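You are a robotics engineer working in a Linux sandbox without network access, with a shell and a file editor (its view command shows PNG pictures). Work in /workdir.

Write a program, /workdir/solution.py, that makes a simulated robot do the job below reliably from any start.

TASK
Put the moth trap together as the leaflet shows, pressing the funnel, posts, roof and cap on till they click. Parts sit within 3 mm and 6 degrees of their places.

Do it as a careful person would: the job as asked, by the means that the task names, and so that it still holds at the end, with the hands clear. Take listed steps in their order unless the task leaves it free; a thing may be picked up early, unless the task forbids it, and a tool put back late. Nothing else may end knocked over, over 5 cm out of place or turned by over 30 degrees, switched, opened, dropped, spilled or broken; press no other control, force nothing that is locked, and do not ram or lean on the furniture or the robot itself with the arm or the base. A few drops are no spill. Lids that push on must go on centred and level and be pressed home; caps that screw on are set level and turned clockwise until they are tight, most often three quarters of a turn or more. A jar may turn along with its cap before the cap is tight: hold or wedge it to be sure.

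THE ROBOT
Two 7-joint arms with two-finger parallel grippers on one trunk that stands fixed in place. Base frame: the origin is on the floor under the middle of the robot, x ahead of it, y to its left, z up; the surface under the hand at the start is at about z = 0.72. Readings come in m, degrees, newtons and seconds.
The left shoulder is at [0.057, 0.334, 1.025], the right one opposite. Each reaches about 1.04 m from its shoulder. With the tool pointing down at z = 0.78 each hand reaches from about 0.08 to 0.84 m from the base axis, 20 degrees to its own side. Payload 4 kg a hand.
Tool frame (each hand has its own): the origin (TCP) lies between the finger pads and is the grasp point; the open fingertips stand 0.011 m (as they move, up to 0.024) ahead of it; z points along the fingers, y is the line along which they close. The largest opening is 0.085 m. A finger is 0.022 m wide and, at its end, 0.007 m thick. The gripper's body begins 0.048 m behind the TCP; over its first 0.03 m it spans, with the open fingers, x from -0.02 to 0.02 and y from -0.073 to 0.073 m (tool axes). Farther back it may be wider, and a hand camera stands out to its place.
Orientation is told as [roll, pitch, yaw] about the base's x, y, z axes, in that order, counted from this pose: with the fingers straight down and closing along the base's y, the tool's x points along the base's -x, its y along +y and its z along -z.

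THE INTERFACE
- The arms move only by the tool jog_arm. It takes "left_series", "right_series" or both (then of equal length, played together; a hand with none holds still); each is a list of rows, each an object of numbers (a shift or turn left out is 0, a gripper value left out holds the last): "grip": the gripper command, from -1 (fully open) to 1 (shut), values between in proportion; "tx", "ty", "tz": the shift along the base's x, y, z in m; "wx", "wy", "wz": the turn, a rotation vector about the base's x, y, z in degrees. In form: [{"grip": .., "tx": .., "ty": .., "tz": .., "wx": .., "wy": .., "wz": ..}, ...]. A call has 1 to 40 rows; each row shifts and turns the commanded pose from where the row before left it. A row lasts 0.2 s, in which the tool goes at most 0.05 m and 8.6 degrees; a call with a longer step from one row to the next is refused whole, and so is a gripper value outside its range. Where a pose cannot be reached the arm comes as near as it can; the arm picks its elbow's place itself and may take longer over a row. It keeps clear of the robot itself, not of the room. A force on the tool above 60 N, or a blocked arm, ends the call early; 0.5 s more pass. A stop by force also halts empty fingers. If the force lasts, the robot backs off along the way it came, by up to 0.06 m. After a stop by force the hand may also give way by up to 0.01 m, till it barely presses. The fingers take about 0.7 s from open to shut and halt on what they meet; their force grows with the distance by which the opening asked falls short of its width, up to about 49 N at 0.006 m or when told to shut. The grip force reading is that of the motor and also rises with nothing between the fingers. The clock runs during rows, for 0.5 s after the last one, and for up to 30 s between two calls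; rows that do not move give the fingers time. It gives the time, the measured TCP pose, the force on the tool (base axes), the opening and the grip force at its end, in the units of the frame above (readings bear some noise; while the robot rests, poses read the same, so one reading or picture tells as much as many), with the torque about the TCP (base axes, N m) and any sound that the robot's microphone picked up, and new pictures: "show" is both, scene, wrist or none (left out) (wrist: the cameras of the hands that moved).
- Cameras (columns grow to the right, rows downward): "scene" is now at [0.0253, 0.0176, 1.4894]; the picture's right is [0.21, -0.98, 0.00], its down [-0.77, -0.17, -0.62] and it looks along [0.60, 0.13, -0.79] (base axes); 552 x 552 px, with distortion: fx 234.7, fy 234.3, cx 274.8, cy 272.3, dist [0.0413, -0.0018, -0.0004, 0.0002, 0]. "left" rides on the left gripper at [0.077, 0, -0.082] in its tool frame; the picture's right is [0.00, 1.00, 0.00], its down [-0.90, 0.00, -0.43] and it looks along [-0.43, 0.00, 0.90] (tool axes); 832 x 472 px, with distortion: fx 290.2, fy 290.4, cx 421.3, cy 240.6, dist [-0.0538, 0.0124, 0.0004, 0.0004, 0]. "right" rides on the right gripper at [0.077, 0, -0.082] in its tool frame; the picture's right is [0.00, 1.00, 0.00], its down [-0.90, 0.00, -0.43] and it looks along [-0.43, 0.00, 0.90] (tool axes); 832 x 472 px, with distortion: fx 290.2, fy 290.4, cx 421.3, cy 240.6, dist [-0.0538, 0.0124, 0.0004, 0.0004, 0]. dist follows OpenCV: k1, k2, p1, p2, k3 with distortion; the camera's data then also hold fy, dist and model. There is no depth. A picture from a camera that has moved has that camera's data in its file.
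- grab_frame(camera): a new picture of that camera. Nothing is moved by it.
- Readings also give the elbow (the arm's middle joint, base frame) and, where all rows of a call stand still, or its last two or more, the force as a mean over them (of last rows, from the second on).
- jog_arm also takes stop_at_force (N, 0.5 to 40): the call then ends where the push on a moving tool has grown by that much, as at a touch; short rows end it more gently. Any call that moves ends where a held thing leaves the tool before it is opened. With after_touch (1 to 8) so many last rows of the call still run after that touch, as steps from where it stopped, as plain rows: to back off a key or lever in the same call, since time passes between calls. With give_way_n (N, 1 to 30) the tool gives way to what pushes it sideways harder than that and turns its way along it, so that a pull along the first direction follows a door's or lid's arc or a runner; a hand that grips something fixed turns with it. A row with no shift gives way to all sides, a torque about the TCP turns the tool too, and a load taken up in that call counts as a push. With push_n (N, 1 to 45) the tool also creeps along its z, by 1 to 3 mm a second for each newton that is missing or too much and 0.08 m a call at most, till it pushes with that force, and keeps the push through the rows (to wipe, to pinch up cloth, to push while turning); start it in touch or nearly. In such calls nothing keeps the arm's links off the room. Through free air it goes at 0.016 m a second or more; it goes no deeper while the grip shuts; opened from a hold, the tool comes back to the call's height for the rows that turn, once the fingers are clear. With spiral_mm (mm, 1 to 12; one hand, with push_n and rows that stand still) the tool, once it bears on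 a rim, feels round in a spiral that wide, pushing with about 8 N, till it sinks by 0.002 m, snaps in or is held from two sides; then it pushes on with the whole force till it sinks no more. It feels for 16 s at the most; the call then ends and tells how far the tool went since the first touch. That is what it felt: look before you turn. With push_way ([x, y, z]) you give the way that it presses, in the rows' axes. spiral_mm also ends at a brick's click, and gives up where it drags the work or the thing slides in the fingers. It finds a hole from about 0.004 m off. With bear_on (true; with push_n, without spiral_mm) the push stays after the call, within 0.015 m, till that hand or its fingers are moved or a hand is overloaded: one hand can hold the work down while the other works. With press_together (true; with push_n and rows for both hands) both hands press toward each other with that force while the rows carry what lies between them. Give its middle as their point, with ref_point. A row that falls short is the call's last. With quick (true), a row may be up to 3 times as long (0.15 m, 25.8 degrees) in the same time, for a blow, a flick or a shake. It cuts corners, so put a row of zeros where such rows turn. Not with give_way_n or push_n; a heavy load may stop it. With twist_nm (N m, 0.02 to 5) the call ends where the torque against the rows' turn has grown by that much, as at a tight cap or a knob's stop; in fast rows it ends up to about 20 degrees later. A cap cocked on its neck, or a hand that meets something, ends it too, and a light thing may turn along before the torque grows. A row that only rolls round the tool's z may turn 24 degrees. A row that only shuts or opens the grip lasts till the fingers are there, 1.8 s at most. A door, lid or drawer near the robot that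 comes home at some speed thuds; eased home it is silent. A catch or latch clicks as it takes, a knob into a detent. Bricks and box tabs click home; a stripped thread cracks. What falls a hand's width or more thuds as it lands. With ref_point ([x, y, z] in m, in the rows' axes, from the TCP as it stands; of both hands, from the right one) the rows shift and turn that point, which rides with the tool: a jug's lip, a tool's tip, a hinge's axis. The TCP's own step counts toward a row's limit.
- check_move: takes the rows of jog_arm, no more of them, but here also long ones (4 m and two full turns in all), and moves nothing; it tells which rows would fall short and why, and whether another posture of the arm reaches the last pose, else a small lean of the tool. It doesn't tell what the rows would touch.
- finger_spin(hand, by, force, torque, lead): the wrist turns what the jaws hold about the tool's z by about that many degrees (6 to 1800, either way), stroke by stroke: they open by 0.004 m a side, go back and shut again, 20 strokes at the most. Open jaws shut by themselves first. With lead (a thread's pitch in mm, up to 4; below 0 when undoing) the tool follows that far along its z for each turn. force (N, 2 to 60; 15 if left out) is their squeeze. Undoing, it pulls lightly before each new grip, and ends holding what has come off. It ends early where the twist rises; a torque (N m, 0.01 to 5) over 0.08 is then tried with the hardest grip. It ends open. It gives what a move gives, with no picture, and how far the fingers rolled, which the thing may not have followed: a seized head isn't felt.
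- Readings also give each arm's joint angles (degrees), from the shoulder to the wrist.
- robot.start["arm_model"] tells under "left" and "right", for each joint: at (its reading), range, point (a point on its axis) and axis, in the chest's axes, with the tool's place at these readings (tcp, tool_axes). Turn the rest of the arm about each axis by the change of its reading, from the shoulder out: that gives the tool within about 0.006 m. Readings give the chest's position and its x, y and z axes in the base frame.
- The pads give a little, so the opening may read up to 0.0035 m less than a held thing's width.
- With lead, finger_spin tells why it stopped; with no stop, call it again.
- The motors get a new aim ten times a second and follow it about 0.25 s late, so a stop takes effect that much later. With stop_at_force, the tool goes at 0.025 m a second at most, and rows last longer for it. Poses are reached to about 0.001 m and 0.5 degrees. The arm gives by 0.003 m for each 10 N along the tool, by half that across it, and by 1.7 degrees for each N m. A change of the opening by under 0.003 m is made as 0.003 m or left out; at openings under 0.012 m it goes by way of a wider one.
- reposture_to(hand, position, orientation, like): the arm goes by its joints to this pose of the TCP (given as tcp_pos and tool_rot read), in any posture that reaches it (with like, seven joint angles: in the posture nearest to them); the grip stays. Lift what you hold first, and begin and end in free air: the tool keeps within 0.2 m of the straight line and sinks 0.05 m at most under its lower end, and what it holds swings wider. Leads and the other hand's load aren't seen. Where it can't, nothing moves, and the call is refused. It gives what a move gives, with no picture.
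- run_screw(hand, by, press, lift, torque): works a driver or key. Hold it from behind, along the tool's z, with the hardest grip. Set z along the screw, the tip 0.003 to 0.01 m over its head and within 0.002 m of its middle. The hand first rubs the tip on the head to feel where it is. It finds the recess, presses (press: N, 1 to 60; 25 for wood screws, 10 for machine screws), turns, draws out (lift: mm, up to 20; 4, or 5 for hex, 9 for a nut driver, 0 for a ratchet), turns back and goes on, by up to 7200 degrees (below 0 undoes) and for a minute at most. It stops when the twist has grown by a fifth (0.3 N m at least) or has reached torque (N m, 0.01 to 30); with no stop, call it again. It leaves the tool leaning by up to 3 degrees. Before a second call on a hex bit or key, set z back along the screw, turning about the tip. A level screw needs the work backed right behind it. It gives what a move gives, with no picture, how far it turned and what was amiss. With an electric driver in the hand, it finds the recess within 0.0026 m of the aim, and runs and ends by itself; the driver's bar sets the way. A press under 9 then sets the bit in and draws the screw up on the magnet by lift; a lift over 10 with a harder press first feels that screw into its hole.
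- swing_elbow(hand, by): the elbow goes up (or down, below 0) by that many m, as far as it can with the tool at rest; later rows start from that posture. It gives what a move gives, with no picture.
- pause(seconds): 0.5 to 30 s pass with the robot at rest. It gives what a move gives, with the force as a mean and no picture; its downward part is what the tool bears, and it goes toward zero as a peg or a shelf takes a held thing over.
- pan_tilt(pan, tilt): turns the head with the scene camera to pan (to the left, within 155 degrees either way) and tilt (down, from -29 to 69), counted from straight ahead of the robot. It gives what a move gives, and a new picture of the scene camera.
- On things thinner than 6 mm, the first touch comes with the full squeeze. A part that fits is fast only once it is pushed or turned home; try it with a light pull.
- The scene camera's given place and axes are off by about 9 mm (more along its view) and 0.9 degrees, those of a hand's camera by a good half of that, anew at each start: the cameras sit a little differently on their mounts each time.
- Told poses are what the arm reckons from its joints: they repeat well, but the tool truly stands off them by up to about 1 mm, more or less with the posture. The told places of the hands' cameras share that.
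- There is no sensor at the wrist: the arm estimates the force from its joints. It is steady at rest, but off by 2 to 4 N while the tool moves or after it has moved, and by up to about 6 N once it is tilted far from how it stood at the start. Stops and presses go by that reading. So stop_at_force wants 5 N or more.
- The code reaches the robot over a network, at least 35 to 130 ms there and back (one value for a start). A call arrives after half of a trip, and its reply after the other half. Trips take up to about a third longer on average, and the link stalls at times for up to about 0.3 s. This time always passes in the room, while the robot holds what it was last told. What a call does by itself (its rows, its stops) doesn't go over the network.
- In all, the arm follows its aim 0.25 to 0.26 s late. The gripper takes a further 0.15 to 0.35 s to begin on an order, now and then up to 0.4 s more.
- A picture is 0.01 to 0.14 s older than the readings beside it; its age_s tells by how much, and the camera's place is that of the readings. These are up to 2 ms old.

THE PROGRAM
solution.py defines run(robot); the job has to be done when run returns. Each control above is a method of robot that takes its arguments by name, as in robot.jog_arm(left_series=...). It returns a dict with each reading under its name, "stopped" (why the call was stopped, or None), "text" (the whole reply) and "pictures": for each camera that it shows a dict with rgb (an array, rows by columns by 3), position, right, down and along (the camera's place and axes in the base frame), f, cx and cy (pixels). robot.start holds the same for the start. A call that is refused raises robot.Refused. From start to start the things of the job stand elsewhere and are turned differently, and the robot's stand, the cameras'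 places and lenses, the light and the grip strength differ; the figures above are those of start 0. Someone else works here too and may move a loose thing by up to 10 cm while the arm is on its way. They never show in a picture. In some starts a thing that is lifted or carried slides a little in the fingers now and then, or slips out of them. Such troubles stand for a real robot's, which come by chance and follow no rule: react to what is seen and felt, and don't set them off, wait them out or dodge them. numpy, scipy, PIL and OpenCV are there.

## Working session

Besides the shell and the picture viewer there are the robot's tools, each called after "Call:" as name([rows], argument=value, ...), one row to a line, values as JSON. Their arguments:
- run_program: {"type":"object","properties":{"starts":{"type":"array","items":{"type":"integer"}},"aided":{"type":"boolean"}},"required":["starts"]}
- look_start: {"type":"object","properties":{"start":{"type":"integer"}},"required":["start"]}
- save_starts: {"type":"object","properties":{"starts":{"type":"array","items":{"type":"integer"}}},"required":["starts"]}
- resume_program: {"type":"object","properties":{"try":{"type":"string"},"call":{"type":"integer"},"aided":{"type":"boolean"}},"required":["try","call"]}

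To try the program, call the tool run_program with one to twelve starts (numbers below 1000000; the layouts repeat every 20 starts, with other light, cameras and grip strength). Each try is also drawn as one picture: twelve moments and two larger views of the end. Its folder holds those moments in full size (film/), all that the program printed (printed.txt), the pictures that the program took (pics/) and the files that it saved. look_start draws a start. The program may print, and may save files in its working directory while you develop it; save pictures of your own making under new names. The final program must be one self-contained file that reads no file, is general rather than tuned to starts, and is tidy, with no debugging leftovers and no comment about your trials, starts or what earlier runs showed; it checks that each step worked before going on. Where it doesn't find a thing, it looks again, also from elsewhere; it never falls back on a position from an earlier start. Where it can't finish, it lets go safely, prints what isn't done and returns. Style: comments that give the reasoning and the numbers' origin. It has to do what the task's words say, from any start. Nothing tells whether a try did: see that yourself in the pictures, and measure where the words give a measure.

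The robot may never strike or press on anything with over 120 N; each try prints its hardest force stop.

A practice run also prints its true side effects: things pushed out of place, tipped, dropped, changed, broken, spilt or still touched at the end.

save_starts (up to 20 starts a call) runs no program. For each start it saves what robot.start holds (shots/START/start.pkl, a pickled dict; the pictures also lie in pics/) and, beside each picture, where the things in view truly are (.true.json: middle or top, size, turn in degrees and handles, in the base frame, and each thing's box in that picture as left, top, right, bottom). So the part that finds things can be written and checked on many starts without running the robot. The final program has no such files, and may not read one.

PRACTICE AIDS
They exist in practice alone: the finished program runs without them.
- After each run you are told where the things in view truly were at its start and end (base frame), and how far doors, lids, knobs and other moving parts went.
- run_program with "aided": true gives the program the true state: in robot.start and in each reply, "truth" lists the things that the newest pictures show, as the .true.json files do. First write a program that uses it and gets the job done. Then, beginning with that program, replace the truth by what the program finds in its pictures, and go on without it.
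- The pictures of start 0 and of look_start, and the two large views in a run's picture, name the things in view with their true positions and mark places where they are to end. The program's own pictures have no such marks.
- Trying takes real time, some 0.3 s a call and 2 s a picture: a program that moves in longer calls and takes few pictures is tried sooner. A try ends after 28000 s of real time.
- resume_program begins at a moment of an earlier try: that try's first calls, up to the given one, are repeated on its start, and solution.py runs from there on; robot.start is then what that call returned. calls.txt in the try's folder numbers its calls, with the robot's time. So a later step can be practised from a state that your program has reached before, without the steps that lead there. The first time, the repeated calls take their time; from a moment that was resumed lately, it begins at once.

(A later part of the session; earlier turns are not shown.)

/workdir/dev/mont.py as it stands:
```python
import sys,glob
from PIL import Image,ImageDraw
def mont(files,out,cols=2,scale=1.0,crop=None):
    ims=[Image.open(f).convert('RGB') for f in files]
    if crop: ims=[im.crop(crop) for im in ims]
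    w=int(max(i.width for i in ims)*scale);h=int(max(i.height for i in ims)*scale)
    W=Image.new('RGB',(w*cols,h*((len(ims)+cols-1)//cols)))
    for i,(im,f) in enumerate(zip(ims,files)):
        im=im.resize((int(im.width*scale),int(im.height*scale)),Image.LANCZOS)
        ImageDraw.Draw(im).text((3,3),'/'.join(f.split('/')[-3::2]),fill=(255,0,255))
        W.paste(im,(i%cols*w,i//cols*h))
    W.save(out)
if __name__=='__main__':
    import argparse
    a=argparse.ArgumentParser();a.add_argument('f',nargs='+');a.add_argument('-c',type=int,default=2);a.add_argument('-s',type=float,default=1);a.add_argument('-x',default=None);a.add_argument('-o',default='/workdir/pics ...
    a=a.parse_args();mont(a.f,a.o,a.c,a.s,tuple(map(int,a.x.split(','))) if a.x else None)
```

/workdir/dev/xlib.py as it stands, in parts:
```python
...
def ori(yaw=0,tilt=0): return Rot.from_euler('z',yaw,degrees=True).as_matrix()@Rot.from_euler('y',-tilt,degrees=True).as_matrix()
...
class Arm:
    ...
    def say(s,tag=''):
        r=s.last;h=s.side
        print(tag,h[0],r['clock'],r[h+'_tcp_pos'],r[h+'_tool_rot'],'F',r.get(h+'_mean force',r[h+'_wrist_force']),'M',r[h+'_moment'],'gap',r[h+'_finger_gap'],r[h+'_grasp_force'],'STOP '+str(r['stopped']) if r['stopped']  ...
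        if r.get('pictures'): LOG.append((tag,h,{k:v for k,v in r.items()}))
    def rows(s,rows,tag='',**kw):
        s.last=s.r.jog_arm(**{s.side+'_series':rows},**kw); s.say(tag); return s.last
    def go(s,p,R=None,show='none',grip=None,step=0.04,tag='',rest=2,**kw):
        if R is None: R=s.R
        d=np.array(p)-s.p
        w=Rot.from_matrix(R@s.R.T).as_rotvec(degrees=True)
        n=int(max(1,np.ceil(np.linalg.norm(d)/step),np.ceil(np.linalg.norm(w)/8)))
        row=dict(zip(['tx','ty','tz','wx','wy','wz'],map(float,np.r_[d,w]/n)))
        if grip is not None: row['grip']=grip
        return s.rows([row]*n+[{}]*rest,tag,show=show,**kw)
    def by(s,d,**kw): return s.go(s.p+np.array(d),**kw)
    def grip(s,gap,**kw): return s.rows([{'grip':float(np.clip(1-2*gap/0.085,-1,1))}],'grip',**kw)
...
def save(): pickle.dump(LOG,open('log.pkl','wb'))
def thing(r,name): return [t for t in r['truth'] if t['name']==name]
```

```bash
cd /workdir; cat > dev/geo.py <<'E'
import json,pickle,sys,numpy as np,cv2
from scipy.spatial.transform import Rotation as Rot
from scipy.optimize import least_squares
from scipy.ndimage import map_coordinates,gaussian_filter1d
from PIL import Image
np.set_printoptions(precision=4,suppress=True,linewidth=200)
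class V:
    def __init__(s,p):
        s.rgb=p['rgb'].astype(np.float32); s.p=p; s.R=np.c_[p['right'],p['down'],p['along']]; s.t=np.array(p['position'])
        u,_,v=np.linalg.svd(s.R); s.R=u@v
        s.K=np.array([p['f'],p['fy'],p['cx'],p['cy']]); s.d=p['dist']
    def pose(s,m): return s.R@Rot.from_rotvec(m[3:]).as_matrix(), s.t+s.R@m[:3]
    def proj(s,X,m):
        R,t=s.pose(m); c=(X-t)@R; x=c[:,0]/c[:,2]; y=c[:,1]/c[:,2]; r=x*x+y*y; k=s.d
        g=1+k[0]*r+k[1]*r*r
        return np.c_[(x*g+2*k[2]*x*y+k[3]*(r+2*x*x))*s.K[0]+s.K[2],(y*g+k[2]*(r+2*y*y)+2*k[3]*x*y)*s.K[1]+s.K[3]]
def load(f):
    p=json.load(open(f+'.json')); p['rgb']=np.array(Image.open(f+'.png').convert('RGB')); return V(p)
def circ(c,r,n=60):
    a=np.arange(n)*2*np.pi/n; return np.array(c)+r*np.c_[np.cos(a),np.sin(a),0*a]
def match(v,P,ch,sign,w,thr=3):
    T=np.roll(P,-1,0)-np.roll(P,1,0); N=np.c_[T[:,1],-T[:,0]]; N/=np.linalg.norm(N,axis=1)[:,None]
    N*=np.sign(np.sum(N*(P-P.mean(0))))
    s=np.arange(-w-1,w+1.01,0.25); Q=P[:,None]+N[:,None]*s[None,:,None]
    img=v.rgb@np.array(ch,np.float32)
    pr=map_coordinates(img,[Q[...,1],Q[...,0]],order=1,cval=np.nan)
    g=gaussian_filter1d(pr,3,axis=1,order=1,mode='nearest')*4
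    g=np.abs(g) if sign==0 else g*sign
    g=np.nan_to_num(g)
    i=np.argmax(g[:,4:-4],1)+4; k=np.arange(len(P)); a,b,c=g[k,i-1],g[k,i],g[k,i+1]
    ok=(b>thr)&(b>=a)&(b>=c)&np.isfinite(pr).all(1)
    dark=map_coordinates(v.rgb.max(2),[Q[...,1],Q[...,0]],order=1).min(1)<12
    o=s[i]+0.25*np.clip(0.5*(a-c)/(a-2*b+c-1e-9),-1,1)
    return P+N*o[:,None],N,ok
def fit(views,model,x0,free,ws=(14,8,4,2.5,2.5),prior=None):
    x=dict(x0)
    for w in ws:
        obs=[]
        for v in views:
            m=np.array([x['m%d'%i] for i in range(6)])
            for j,(X,ch,sg,vis) in enumerate(model(x,v)):
                P=v.proj(X,m); rr=np.linalg.norm(P-P.mean(0),axis=1).mean()
                Q,N,ok=match(v,P,ch,sg,min(w,max(2.5,rr*.7))); obs.append((Q,N,ok&vis))
        def res(z,flat=True):
            y=dict(x); y.update(zip(free,z)); m=np.array([y['m%d'%i] for i in range(6)]); out=[]; k=0
            for v in views:
                for X,_,_,_ in model(y,v):
                    Q,N,ok=obs[k];k+=1; out.append(np.sum((v.proj(X,m)-Q)*N,1)[ok])
            return np.concatenate(out+[m[:3]/0.01,m[3:]/0.02]) if flat else out
        r=least_squares(res,[x[k] for k in free],loss='soft_l1' if w>5 else 'cauchy',f_scale=0.4,x_scale=0.001); x.update(zip(free,r.x))
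    o=res(r.x,False); n=len(o)//len(views)
    for i in range(len(views)): print(' '.join('%d:%+.2f/%.2f'%(len(e),np.median(e),np.median(abs(e))) if len(e) else '-' for e in o[i*n:i*n+n]))
    print({k:round(float(x[k]),5) for k in free},'cost',r.cost)
    return x
def draw(v,curves,m,box=None,sc=4):
    P=[v.proj(X,m) for X in curves]
    if box is None:
        A=np.concatenate(P); box=np.r_[A.min(0)-10,A.max(0)+10].astype(int)
    im=np.array(Image.fromarray((255*(v.rgb/255)**.75).astype(np.uint8)).crop(tuple(box)).resize(((box[2]-box[0])*sc,(box[3]-box[1])*sc),Image.BICUBIC))
    for p in P:
        for q in (p-box[:2]+.5)*sc-.5: cv2.circle(im,tuple((q*16).astype(int)),16,(255,0,0),-1,cv2.LINE_AA,4)
    return Image.fromarray(im)
M0={'m%d'%i:0. for i in range(6)}
MM=list(M0)
YEL=(.5,.5,-1);LUM=(.33,.34,.33);GRN=(-1,1,0)
E
cat > dev/g1.py <<'E'
from geo import *
a='/workdir/runs/003_start0/pics/';b='/workdir/runs/004_start0/pics/'
vs=[load(f) for f in [a+'010_left',a+'011_left',a+'013_left',b+'033_left',b+'034_left',b+'036_left',b+'037_left']]
def funnel(x,v):
    c=np.array([x['x'],x['y'],0.72]); X=circ(c+[0,0,x['h']],x['R']); near=((X-c)[:,:2]@np.ones(2)*0+np.sum((X-c)[:,:2]*(v.t-X)[:,:2],1))>0
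    out=[(X,YEL,-1,~near),(circ(c+[0,0,x['h']],x['r']),LUM,1,np.ones(60,bool))]
    X=circ(c,x['Rb']); out.append((X,YEL,-1,np.sum((X-c)[:,:2]*(v.t-X)[:,:2],1)>0.003))
    for k in range(3):
        t=x['a']+k*2*np.pi/3; s=c+[x['S']*np.cos(t),x['S']*np.sin(t),x['H']]
        out.append((circ(s,x['rs'],24),LUM,1,np.ones(24,bool)))
    return out
x=dict(M0,x=.523,y=.3,h=.056,R=.076,Rb=0.076,r=.044,S=.06,H=.068,a=np.radians(28),rs=.005)
x=fit(vs,funnel,x,MM+['x','y','a'],ws=(14,10,8))
x=fit(vs,funnel,x,MM+['x','y','a','h','R','r','S','H','rs','Rb'],ws=(8,4,3,2.5))
pickle.dump(x,open('xl.pkl','wb'))
m=np.array([x[k] for k in MM])
W=Image.new('RGB',(1700,900))
W.paste(draw(vs[6],[c[0] for c in funnel(x,vs[6])],m,sc=3),(0,0));W.paste(draw(vs[3],[c[0] for c in funnel(x,vs[3])],m,sc=4),(900,0));W.save('/workdir/pics/m.png')
vs=[load(f) for f in [a+'022_right',a+'024_right',b+'024_right',b+'025_right',b+'026_right',b+'028_right',b+'018_right']]
def roof(x,v):
    c=np.array([x['x'],x['y'],0.72]); X=circ(c+[0,0,x['h']],x['R']); near=np.sum((X-c)[:,:2]*(v.t-X)[:,:2],1)>0
    out=[(X,GRN,-1,~near)]
    X=circ(c+[0,0,x['H']],x['r']);out.append((X,LUM,-1,np.sum((X-c)[:,:2]*(v.t-X)[:,:2],1)>0))
    out.append((circ(c+[0,0,x['H']],x['ri']),LUM,1,np.ones(60,bool)))
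    X=circ(c,x['R']); out.append((X,GRN,-1,np.sum((X-c)[:,:2]*(v.t-X)[:,:2],1)>0.003))
    for k in range(3):
        t=x['a']+k*2*np.pi/3; s=c+[x['S']*np.cos(t),x['S']*np.sin(t),x['h']]
        out.append((circ(s,x['rs'],24),GRN,1,np.ones(24,bool)))
    return out
x=dict(M0,x=.742,y=-.116,h=.005,R=.0815,r=.021,ri=0.013,S=.06,H=.025,a=np.radians(173+90),rs=.005)
x=fit(vs,roof,x,MM+['x','y','a'],ws=(14,10,8))
x=fit(vs,roof,x,MM+['x','y','a','h','R','r','ri','S','H','rs'],ws=(8,4,3,2.5))
pickle.dump(x,open('xr.pkl','wb'))
m=np.array([x[k] for k in MM])
W=Image.new('RGB',(1900,900))
W.paste(draw(vs[4],[c[0] for c in roof(x,vs[4])],m,sc=3),(0,0));W.paste(draw(vs[2],[c[0] for c in roof(x,vs[2])],m,sc=2),(900,0));W.save('/workdir/pics/m2.png')
E
cd dev; python3 g1.py
```

```text
39:+0.00/0.07 59:+0.24/0.27 16:+0.50/0.50 24:+0.92/0.92 24:+0.82/0.82 24:+0.71/0.71
59:-0.14/0.15 60:+0.35/0.36 - 24:+0.80/1.05 24:+0.99/1.24 24:+0.70/0.70
42:-0.16/0.19 55:+0.39/0.39 - 24:+1.29/1.29 - 24:-0.16/0.68
37:+0.25/0.30 60:+0.38/0.43 19:+0.67/0.67 24:+0.69/0.69 24:+1.01/1.01 24:+0.82/0.82
60:-0.38/0.38 59:+0.13/0.19 - 24:+0.75/0.75 24:+1.02/1.06 24:+0.99/0.99
57:-0.25/0.25 59:+0.23/0.25 - 24:+1.11/1.11 24:+1.04/1.04 24:+1.39/1.39
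57:-0.43/0.43 59:+0.23/0.25 - 24:+1.16/1.34 24:+0.84/0.95 24:+0.56/0.71
{'m0': 0.00054, 'm1': 3e-05, 'm2': -0.005, 'm3': 0.00663, 'm4': -0.00076, 'm5': 0.00296, 'x': 0.52358, 'y': 0.30016, 'a': 0.4868} cost 218.5504061992645
39:+0.00/0.05 60:-0.05/0.14 16:-0.14/0.14 24:+0.17/0.23 24:+0.14/0.18 24:-0.00/0.13
58:+0.13/0.14 60:+0.05/0.13 - 24:+0.24/0.31 24:-0.07/0.40 24:-0.04/0.15
43:+0.04/0.13 60:+0.01/0.10 - 24:-0.14/0.25 - 23:-0.02/0.20
35:+0.07/0.10 59:+0.02/0.06 19:+0.12/0.17 24:+0.37/0.43 24:+0.09/0.15 24:+0.45/0.45
60:-0.16/0.16 60:-0.10/0.13 - 24:-0.02/0.19 24:-0.25/0.28 24:+0.00/0.13
56:+0.09/0.12 60:+0.01/0.08 - 24:+0.16/0.18 24:-0.01/0.09 24:-0.12/0.17
55:-0.11/0.12 60:-0.03/0.14 - 24:-0.07/0.22 24:-0.05/0.27 24:+0.01/0.17
{'m0': 0.00046, 'm1': -1e-05, 'm2': -0.004, 'm3': 0.00793, 'm4': -0.00056, 'm5': 0.00396, 'x': 0.52368, 'y': 0.3002, 'a': 0.48858, 'h': 0.05512, 'R': 0.0761, 'r': 0.04378, 'S': 0.05899, 'H': 0.06778, 'rs': 0.00426, 'Rb': 0.07539} cost 37.01610028458565
60:-0.46/0.46 25:-0.65/0.65 60:-1.98/1.98 - 24:+0.77/1.46 24:+0.51/0.51 24:+1.18/1.90
60:-0.69/0.69 23:-0.86/0.86 60:-2.62/2.62 - 24:+0.82/1.43 24:+0.49/0.49 24:+0.90/1.81
43:-0.43/0.54 25:+0.37/0.48 58:-0.51/1.34 - 24:+1.72/2.63 15:-2.30/2.30 21:+0.51/1.59
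42:-0.08/0.12 28:-0.81/0.81 60:-1.70/1.70 10:+0.87/0.87 24:+0.56/0.77 24:+0.62/0.62 24:+0.75/0.92
47:-0.45/0.47 25:-0.75/0.75 60:-1.73/1.73 - 24:+0.75/1.12 24:+0.71/0.71 24:+0.79/1.57
47:-0.35/0.36 26:-1.05/1.05 60:-0.92/0.92 - 24:+0.76/1.31 24:+0.66/0.66 24:+0.72/1.25
36:-0.17/0.21 28:-0.24/0.24 60:-0.53/0.61 22:+2.56/2.56 24:+0.54/0.54 24:+0.44/0.44 24:+0.81/0.83
{'m0': 0.00669, 'm1': 0.00012, 'm2': 0.00365, 'm3': 0.00909, 'm4': 0.00346, 'm5': -0.0051, 'x': 0.74066, 'y': -0.11623, 'a': 4.59014} cost 530.8433901998461
60:+0.07/0.12 25:-0.19/0.24 56:-0.18/0.43 - 24:-0.12/0.27 24:-0.02/0.13 24:-0.08/0.25
60:-0.15/0.16 23:-0.38/0.38 52:-0.24/0.43 - 24:-0.05/0.27 24:-0.01/0.27 24:-0.16/0.28
37:+0.10/0.39 12:+1.82/1.82 56:+0.40/0.40 - 24:-0.18/0.44 10:-2.25/2.25 24:+0.01/0.17
42:+0.12/0.18 27:+0.07/0.33 60:-0.03/0.28 10:+1.26/1.26 24:+0.05/0.09 24:+0.19/0.19 24:+0.01/0.07
46:+0.14/0.27 25:-0.02/0.34 55:+0.17/0.32 - 24:-0.01/0.05 24:+0.12/0.12 24:-0.10/0.10
46:+0.23/0.34 25:+0.21/0.39 60:+0.01/0.20 - 24:-0.11/0.25 24:-0.05/0.17 24:-0.02/0.27
34:+0.05/0.19 28:+0.76/0.76 60:+0.10/0.25 16:+1.92/1.92 24:+0.21/0.21 24:+0.13/0.16 24:+0.15/0.15
{'m0': 0.00654, 'm1': 0.00043, 'm2': 0.00365, 'm3': 0.00704, 'm4': 0.002, 'm5': -0.00629, 'x': 0.7414, 'y': -0.11646, 'a': 4.5914, 'h': 0.006, 'R': 0.08154, 'r': 0.02121, 'ri': 0.01375, 'S': 0.05886, 'H': 0.02441, 'rs': 0.0046} cost 76.91260734306813
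```

View /workdir/pics/m.png

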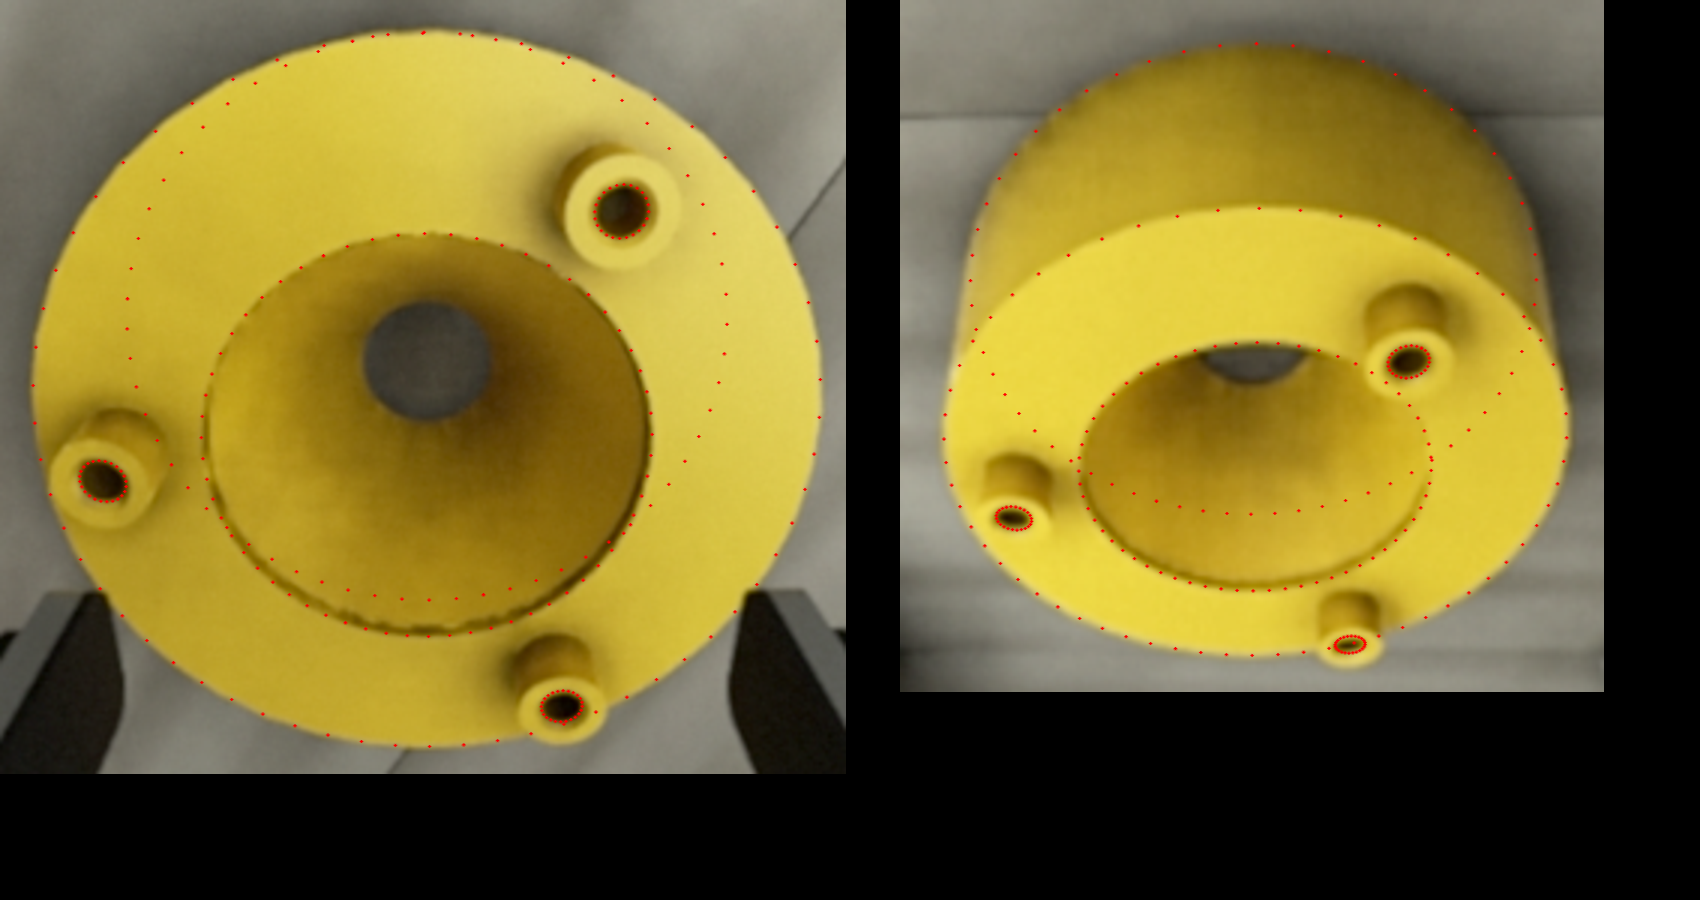

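View /workdir/pics/m2.png

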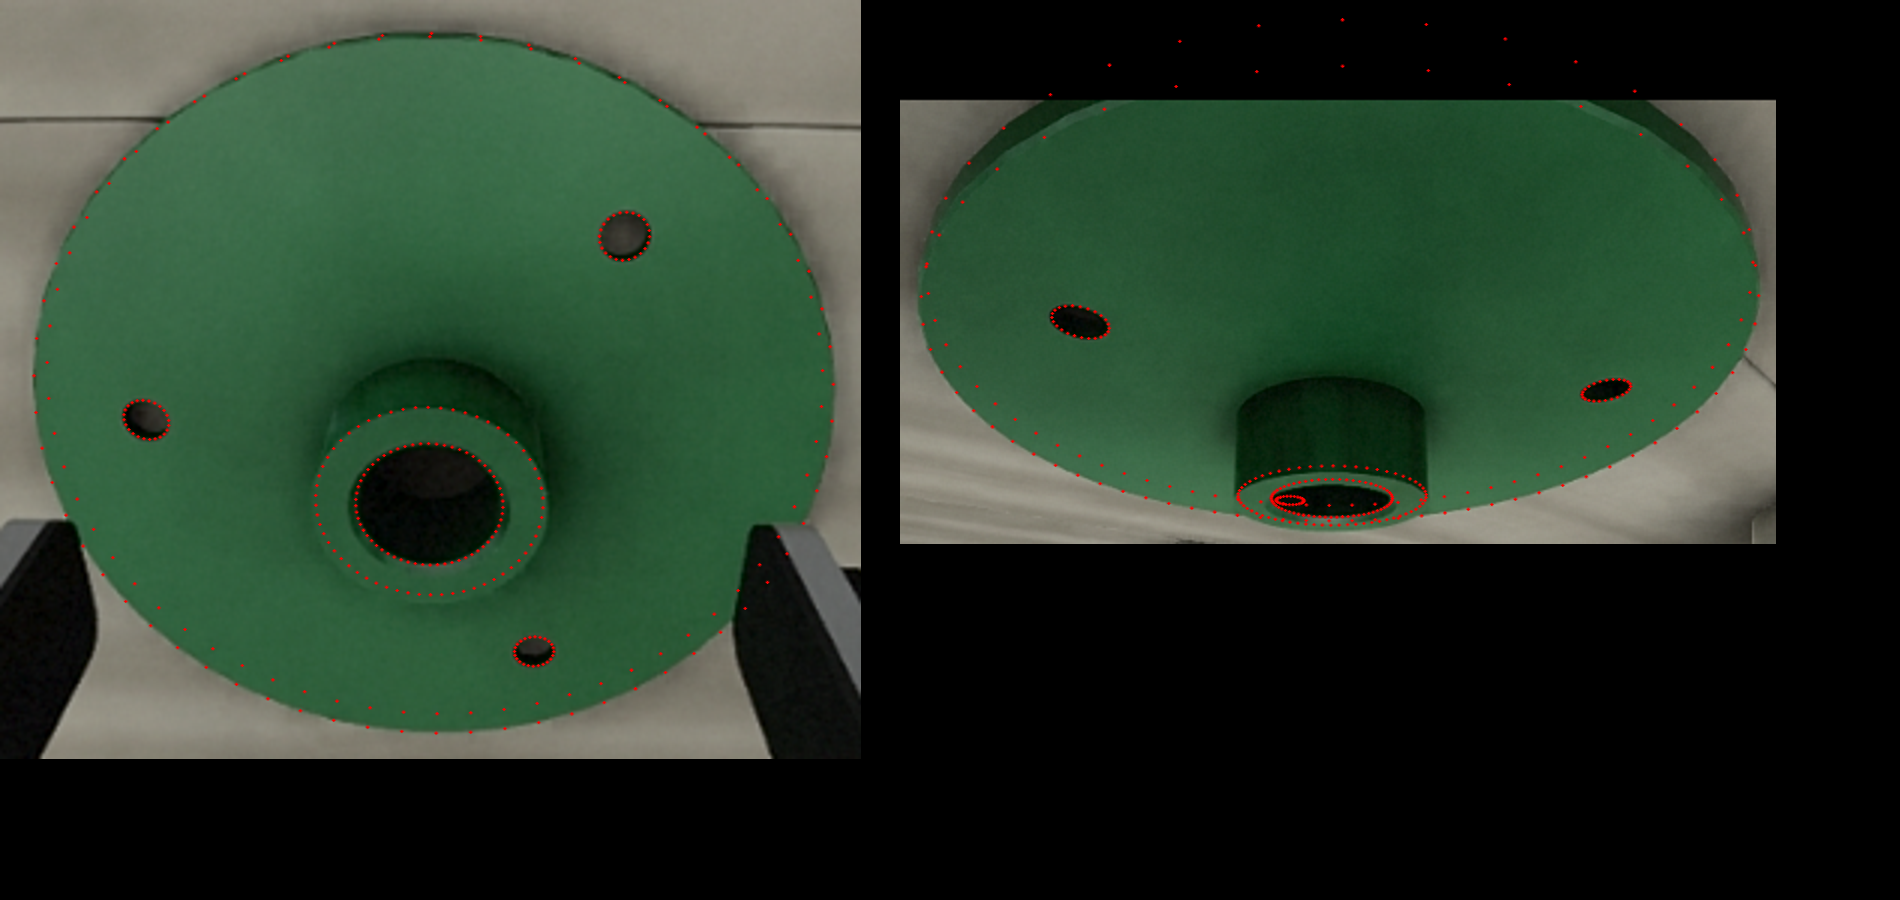

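```bash
cd /workdir/dev; cat > g2.py <<'E'
from geo import *
a='/workdir/runs/003_start0/pics/';b='/workdir/runs/004_start0/pics/'
ml=np.array([pickle.load(open('xl.pkl','rb'))[k] for k in MM]);mr=np.array([pickle.load(open('xr.pkl','rb'))[k] for k in MM])
def rect(v,m,c,half,z0,z1,px=0.0001):
    # resample onto the vertical plane through the axis that faces the camera
    R,t=v.pose(m); d=np.r_[(np.array(c)-t[:2]),0]; d/=np.linalg.norm(d); u=np.array([d[1],-d[0],0])
    U,Z=np.meshgrid(np.arange(-half,half,px),np.arange(z1,z0,-px))
    X=np.r_[c,0.72]+U.reshape(-1,1)*u+Z.reshape(-1,1)*np.array([0,0,1]); P=v.proj(X,m).reshape(*U.shape,2).astype(np.float32)
    im=(255*(cv2.remap(v.rgb,P[...,0],P[...,1],cv2.INTER_CUBIC).clip(0,255)/255)**.7).astype(np.uint8)
    for z in np.arange(0,z1,0.005):
        y=int(round((z1-z)/px)); im[y,::6]=(255,0,0); cv2.putText(im,'%d'%round(z*1000),(0,y),0,0.45,(255,255,255))
    for x in np.arange(-0.02,0.021,0.005):
        k=int(round((x+half)/px))
        if 0<=k<im.shape[1]: im[::6,k]=(255,0,0)
    return Image.fromarray(im)
W=Image.new('RGB',(1500,850))
W.paste(rect(load(b+'014_right'),mr,(.536,-.159),.016,-.005,.08),(0,0))
W.paste(rect(load(b+'040_left'),ml,(.678,.452),.028,-.005,.08),(330,0))
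W.paste(rect(load(b+'043_left'),ml,(.590,.568),.028,-.015,.04),(900,0))
W.save('../pics/m.png')
vs=[load(f) for f in [a+'010_left',a+'018_left',b+'033_left',b+'034_left']]
def bucket(x,v):
    c=np.array([x['x'],x['y'],0.72]); X=circ(c+[0,0,x['h']],x['R'])
    out=[(X,LUM,-1,np.ones(60,bool)),(circ(c+[0,0,x['h']],x['r']),LUM,1,np.ones(60,bool))]
    X=circ(c,x['Rb']); out.append((X,LUM,-1,np.sum((X-c)[:,:2]*(v.t-X)[:,:2],1)>0.003))
    return out
x=dict(zip(MM,ml),x=.66,y=.1,h=.1,R=.072,r=.069,Rb=.062)
x=fit(vs,bucket,x,['x','y','h','R','r','Rb'],ws=(4,3,3,2.5))
W=Image.new('RGB',(1500,800))
W.paste(draw(vs[1],[c[0] for c in bucket(x,vs[1])],ml,sc=3),(0,0));W.paste(draw(vs[2],[c[0] for c in bucket(x,vs[2])],ml,sc=4),(800,0));W.save('/workdir/pics/m2.png')
E
python3 g2.py
```

```text
60:-0.15/0.16 56:+0.11/0.14 13:-0.13/0.15
60:+0.20/0.20 60:-0.07/0.11 -
59:-0.52/0.52 50:+0.53/0.53 8:+0.28/0.28
30:-0.25/0.25 30:-0.02/0.11 12:+1.16/1.31
{'x': 0.66077, 'y': 0.10032, 'h': 0.10149, 'R': 0.07187, 'r': 0.06836, 'Rb': 0.06145} cost 20.218190900421273
```

View /workdir/pics/m.png

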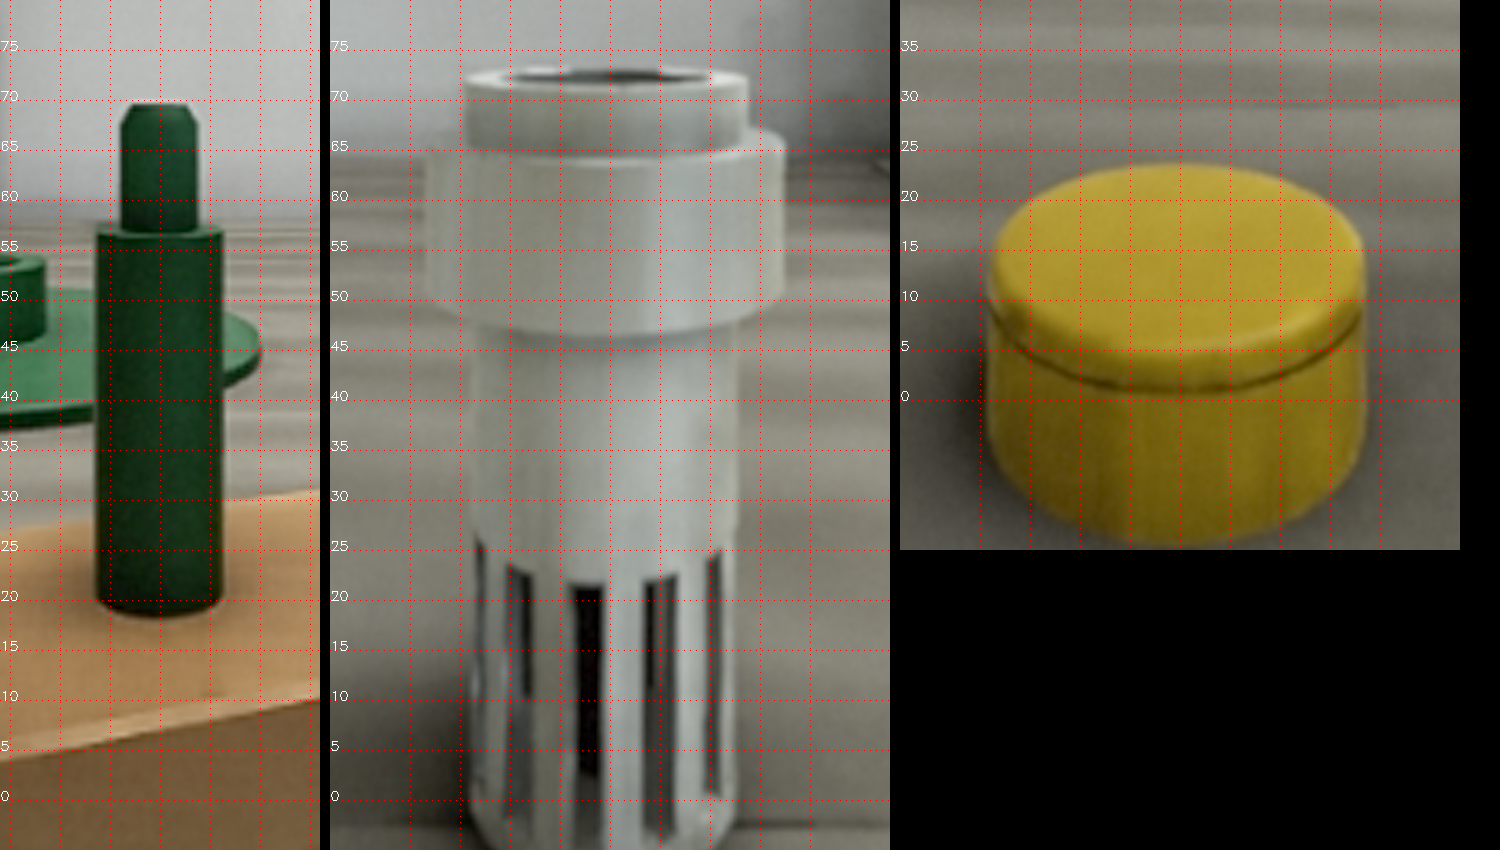

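View /workdir/pics/m2.png

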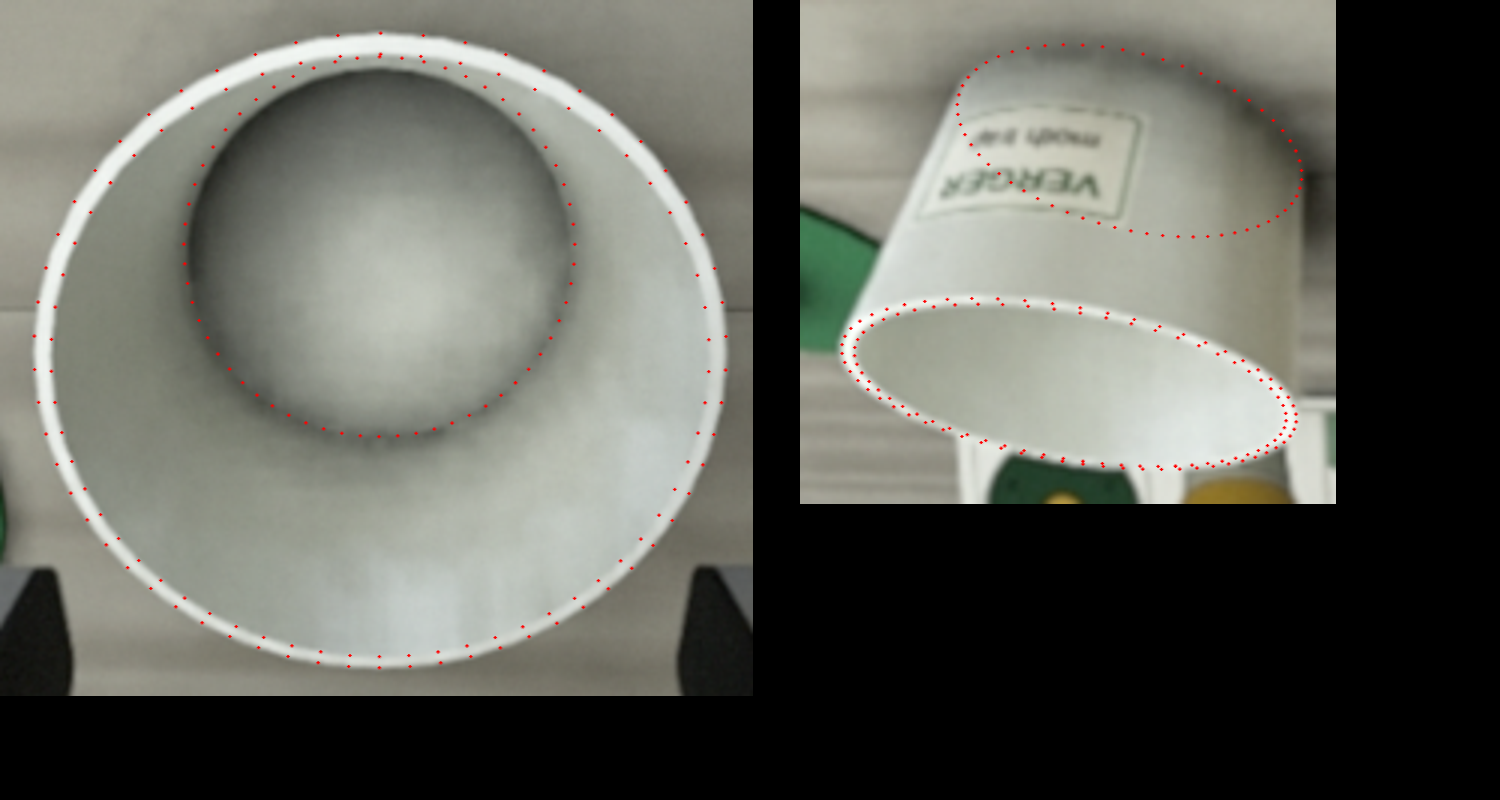

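```bash
cd /workdir
cat > dev/e3.py <<'E'
def truth(robot,name,arm=None):
    r=robot.grab_frame(camera='scene'); t=thing(r,name)
    if not t and arm: t=thing(robot.grab_frame(camera=arm.side),name)
    print('   TRUTH',name,[(x['centre'],x['yaw'],x['tilt'],x['foot_top_z']) for x in t]); return t
def run(robot):
    L=Arm(robot,'left');R=Arm(robot,'right')
    R.go([0.4,-0.4,1.0])
    b=thing(robot.start,'trap bucket')[0]['centre'];f=thing(robot.start,'trap funnel')[0]
    c=np.array(f['centre'])
    opts=[(((f['yaw']+90+120*k+s+180)%360-180),f['yaw']+90+120*k) for k in range(3) for s in (90,-90)]
    yaw,a=min(opts,key=lambda o:abs(o[0]-15)); print(yaw,a)
    off=0.059*np.array([np.cos(np.radians(a)),np.sin(np.radians(a)),0])
    L.go([*(c+off)[:2],0.86],ori(yaw),grip=0.1,show='wrist',tag='pre')
    L.go([*(c+off)[:2],0.801],ori(yaw),stop_at_force=8,show='wrist',tag='at')
    L.grip(0,show='wrist')
    L.by([0,0,0.10],show='both',tag='lifted'); truth(robot,'trap funnel')
    L.go([*(b+off)[:2],0.91],ori(yaw),show='both',tag='over');t=truth(robot,'trap funnel')[0]
    L.by([*(np.array(b)-t['centre'])[:2],0]);truth(robot,'trap funnel')
    L.by([0,0,-0.06],stop_at_force=6,show='both',tag='down');truth(robot,'trap funnel');truth(robot,'trap bucket')
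    L.grip(0.04);truth(robot,'trap funnel')
    L.by([0,0,0.04],grip=-1)
    L.go([b[0],b[1],0.92],ori(yaw+30),show='wrist',tag='ctr')
    L.by([0,0,-0.08],stop_at_force=6,show='wrist',tag='touch');truth(robot,'trap funnel')
    for F in (10,20,30,45):
        L.rows([{}]*8,'push%d'%F,push_n=F);truth(robot,'trap funnel')
    L.by([0,0,0.08],show='both',tag='after')
    L.go([0.45,0.3,1.0],ori(0))
    save()
E
cat dev/xlib.py dev/e3.py > solution.py
```

```text
(no output)
```

Call:
run_program(starts=[3], aided=true)

```text
start 3: the program ran to its end; ended at 42 s after 29 calls; force stops 0; side effects: none; picture: runs/005_start3/film.png
truly, at the start (base frame, m): trap bucket middle [0.428, -0.123, 0.77], turned 108.0 degrees; lure cage middle [0.664, -0.001, 0.756], turned 171.0 degrees; trap funnel middle [0.567, 0.153, 0.754], turned 93.0 degrees; trap post middle [0.43, -0.298, 0.758], turned -74.0 degrees; trap post middle [0.444, -0.347, 0.758], turned -74.0 degrees; trap post middle [0.457, -0.395, 0.758], turned -74.0 degrees; trap roof middle [0.676, -0.326, 0.733], turned -90.0 degrees; cage cap middle [0.425, 0.016, 0.728], turned -180.0 degrees; post rack middle [0.444, -0.347, 0.73], turned -74.0 degrees; cage stand middle [0.54, 0.28, 0.733], turned -90.0 degrees
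truly, at the end (base frame, m): trap bucket middle [0.429, -0.124, 0.77], turned 108.0 degrees; lure cage middle [0.664, -0.001, 0.756], turned 171.0 degrees; trap funnel middle [0.588, 0.148, 0.754], turned 105.0 degrees; trap post middle [0.43, -0.298, 0.758], turned -74.0 degrees; trap post middle [0.444, -0.347, 0.758], turned -74.0 degrees; trap post middle [0.457, -0.395, 0.758], turned -74.0 degrees; trap roof middle [0.676, -0.326, 0.733], turned -90.0 degrees; cage cap middle [0.425, 0.016, 0.728], turned -180.0 degrees; post rack middle [0.444, -0.347, 0.73], turned -74.0 degrees; cage stand middle [0.54, 0.28, 0.733], turned -90.0 degrees
the shoulder); short by 0.006 m and 0.0 degrees)
   TRUTH trap funnel [([0.588, 0.148, 0.754], 105.0, 0, [0.72, 0.788])]
down l 16.6 [0.3944, -0.3127, 0.9135] [-4.8, 2.6, 33.5] F [-2.4, -1.1, -1.2] M [0.29, -0.33, -0.02] gap 0.0 42.7 STOP stopped in row 2 (left hand): the force on the tool changed by as much as was asked (hand on the other arm); the commanded pose now lies on the row's line, as far along as the tool got left hand out of reach, approached as far as the arm can: row 1 (row 1: the arm would meet the other arm; short by 0.024 m and 0.0 degrees) | stopped in row 2 (left hand): the force on the tool changed by as much as was asked (hand on the other arm); the commanded pose now lies on the row's line, as far along as the tool got
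   TRUTH trap funnel [([0.588, 0.148, 0.754], 105.0, 0, [0.72, 0.788])]
   TRUTH trap bucket [([0.428, -0.123, 0.77], 108.0, 0, [0.72, 0.82])]
grip l 18.3 [0.395, -0.311, 0.9135] [-4.2, 2.2, 33.6] F [0.3, -0.91, -1.55] M [0.18, 0.03, -0.01] gap 0.0399 0.0  
   TRUTH trap funnel [([0.588, 0.148, 0.754], 105.0, 0, [0.72, 0.788])]
 l 20.3 [0.3938, -0.3084, 0.9524] [-4.3, 2.4, 33.8] F [-0.6, -0.49, -2.32] M [0.08, -0.19, -0.03] gap 0.0851 0.0  
ctr l 22.7 [0.4286, -0.1253, 0.9211] [0.3, -0.2, 62.6] F [-0.83, -2.63, -1.94] M [0.5, 0.0, -0.08] gap 0.0851 0.1  
touch l 27.0 [0.4286, -0.125, 0.8409] [0.3, -0.3, 62.6] F [-1.35, -3.29, -1.34] M [0.43, -0.15, 0.06] gap 0.0851 0.1  
   TRUTH trap funnel [([0.588, 0.148, 0.754], 105.0, 0, [0.72, 0.788])]
push10 l 29.4 [0.4281, -0.1246, 0.8036] [0.3, -0.3, 62.6] F [-0.51, -2.81, -1.24] M [0.37, 0.02, 0.05] gap 0.0851 0.0  
   TRUTH trap funnel [([0.588, 0.148, 0.754], 105.0, 0, [0.72, 0.788])]
push20 l 31.8 [0.4306, -0.1277, 0.7873] [-0.7, 0.4, 62.6] F [-2.25, -0.87, 10.29] M [0.3, 0.31, -0.16] gap 0.0851 0.9  
   TRUTH trap funnel [([0.588, 0.148, 0.754], 105.0, 0, [0.72, 0.788])]
push30 l 34.2 [0.4321, -0.1297, 0.7871] [-1.0, 0.8, 62.6] F [-3.91, 1.7, 28.56] M [0.88, 1.48, -0.18] gap 0.0858 1.0  
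   TRUTH trap funnel [([0.588, 0.148, 0.754], 105.0, 0, [0.72, 0.788])]
push45 l 36.6 [0.4338, -0.1316, 0.7872] [-1.1, 1.2, 62.5] F [-3.35, 4.2, 42.7] M [1.41, 2.23, -0.43] gap 0.0858 1.4  
   TRUTH trap funnel [([0.588, 0.148, 0.754], 105.0, 0, [0.72, 0.788])]
after l 38.1 [0.4278, -0.1247, 0.8346] [0.3, -0.2, 62.6] F [-1.59, -1.83, -0.59] M [0.12, -0.1, -0.03] gap 0.0851 0.1  
 l 41.6 [0.449, 0.3007, 1.0004] [-0.1, -0.1, 0.2] F [-1.53, -2.17, -2.15] M [0.31, -0.27, 0.0] gap 0.0851 0.0
```

```bash
cd /workdir; head -9 runs/005_start3/printed.txt | cut -c1-330; python3 dev/mont.py $(ls runs/005_start3/pics/*left.png | grep -v -E "000_|scene" | head -4) -c 2 -s 0.8
```

```text
 r 1.6 [0.3997, -0.3997, 0.9999] [0.1, -0.1, -0.1] F [0.36, 1.41, -0.4] M [-0.17, -0.09, 0.23] gap 0.0851 0.1  
33.0 303.0
pre l 4.0 [0.5988, 0.1032, 0.86] [0.3, 0.1, 33.0] F [-1.09, -1.94, -1.43] M [0.17, -0.2, -0.09] gap 0.0381 0.0  
at l 7.5 [0.599, 0.1038, 0.8011] [-0.4, 0.0, 32.9] F [-1.12, -2.72, -1.36] M [0.39, -0.08, -0.03] gap 0.0381 0.0  
grip l 8.9 [0.5989, 0.1038, 0.8012] [-0.4, 0.0, 32.9] F [-1.18, -2.67, -1.17] M [0.25, -0.06, -0.05] gap 0.0171 53.2  
lifted l 10.2 [0.5989, 0.1036, 0.9012] [-0.5, 0.0, 32.9] F [-1.8, -2.7, -1.2] M [0.39, -0.28, 0.0] gap 0.0 43.0 STOP stopped in row 4 (left hand): the held thing left the tool; the commanded pose is now the measured one stopped in row 4 (left hand): the held thing left the tool; the commanded pose is now the measured one
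   TRUTH trap funnel [([0.588, 0.148, 0.754], 105.0, 0, [0.72, 0.788])]
over l 13.0 [0.4601, -0.1721, 0.9099] [0.0, -0.1, 32.9] F [-0.52, -3.43, -1.38] M [0.4, -0.26, -0.01] gap 0.0 42.3  
   TRUTH trap funnel [([0.588, 0.148, 0.754], 105.0, 0, [0.72, 0.788])]
```

View /workdir/pics/m.png

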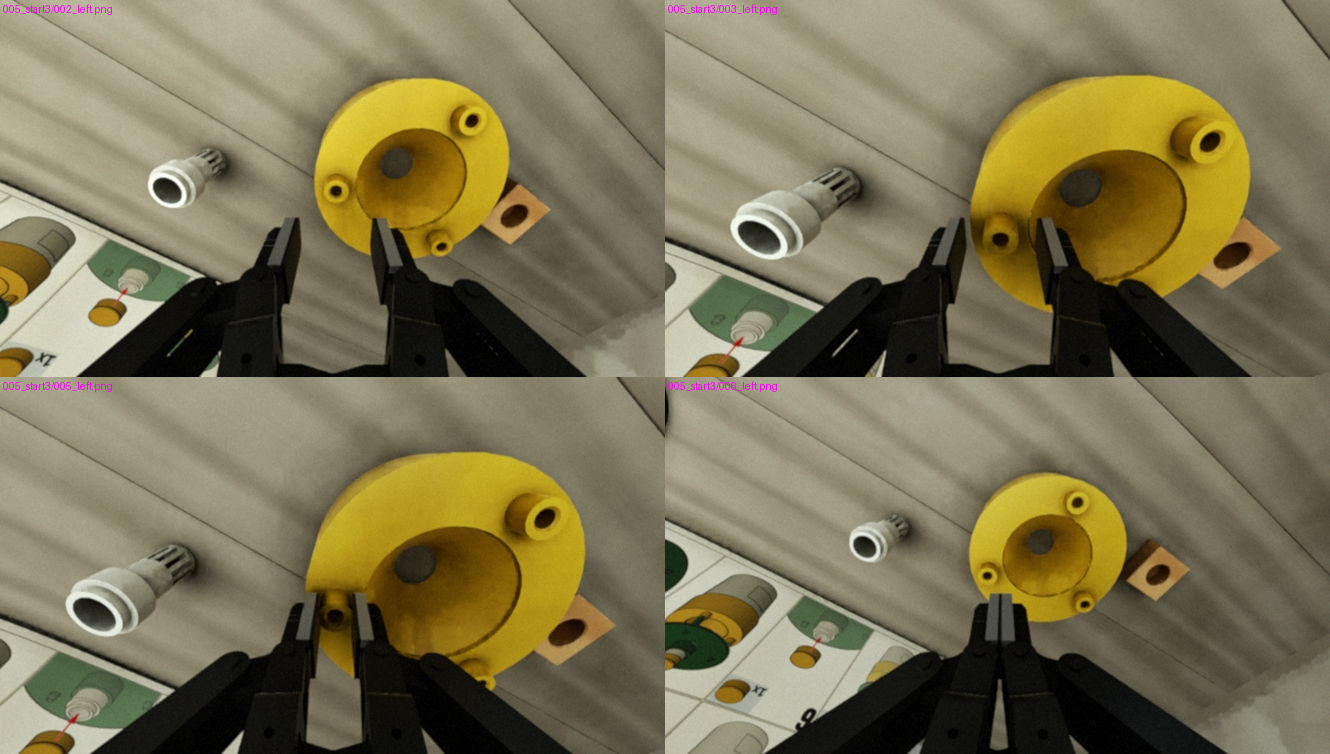

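```bash
cd /workdir; cat >> dev/xlib.py <<'E'
def truth(robot,name,arm=None):
    r=robot.grab_frame(camera=arm.side if arm else 'scene'); t=thing(r,name)
    print('   TRUTH',name,[(x['centre'],x['yaw'],x['tilt'],x['foot_top_z']) for x in t]); return t
E
cat > dev/e4.py <<'E'
def run(robot):
    L=Arm(robot,'left');R=Arm(robot,'right')
    for i in range(5):
        L.by([0,0,0.006],tag='lift',show='wrist'); truth(robot,'trap funnel',L)
    for i in range(3):
        L.last=robot.pause(seconds=2);L.say(); truth(robot,'trap funnel',L)
    L.by([0,0,0.07],tag='lift',show='wrist',step=0.01); truth(robot,'trap funnel',L)
    L.by([-0.1,0,0.0],tag='lift',show='wrist',step=0.02); truth(robot,'trap funnel',L)
E
cat dev/xlib.py dev/e4.py > solution.py; head -6 runs/005_start3/calls.txt
```

```text
1 1.6 s jog_arm
2 4.0 s jog_arm
3 7.5 s jog_arm
4 8.9 s jog_arm
5 10.2 s jog_arm
6 10.4 s grab_frame
```

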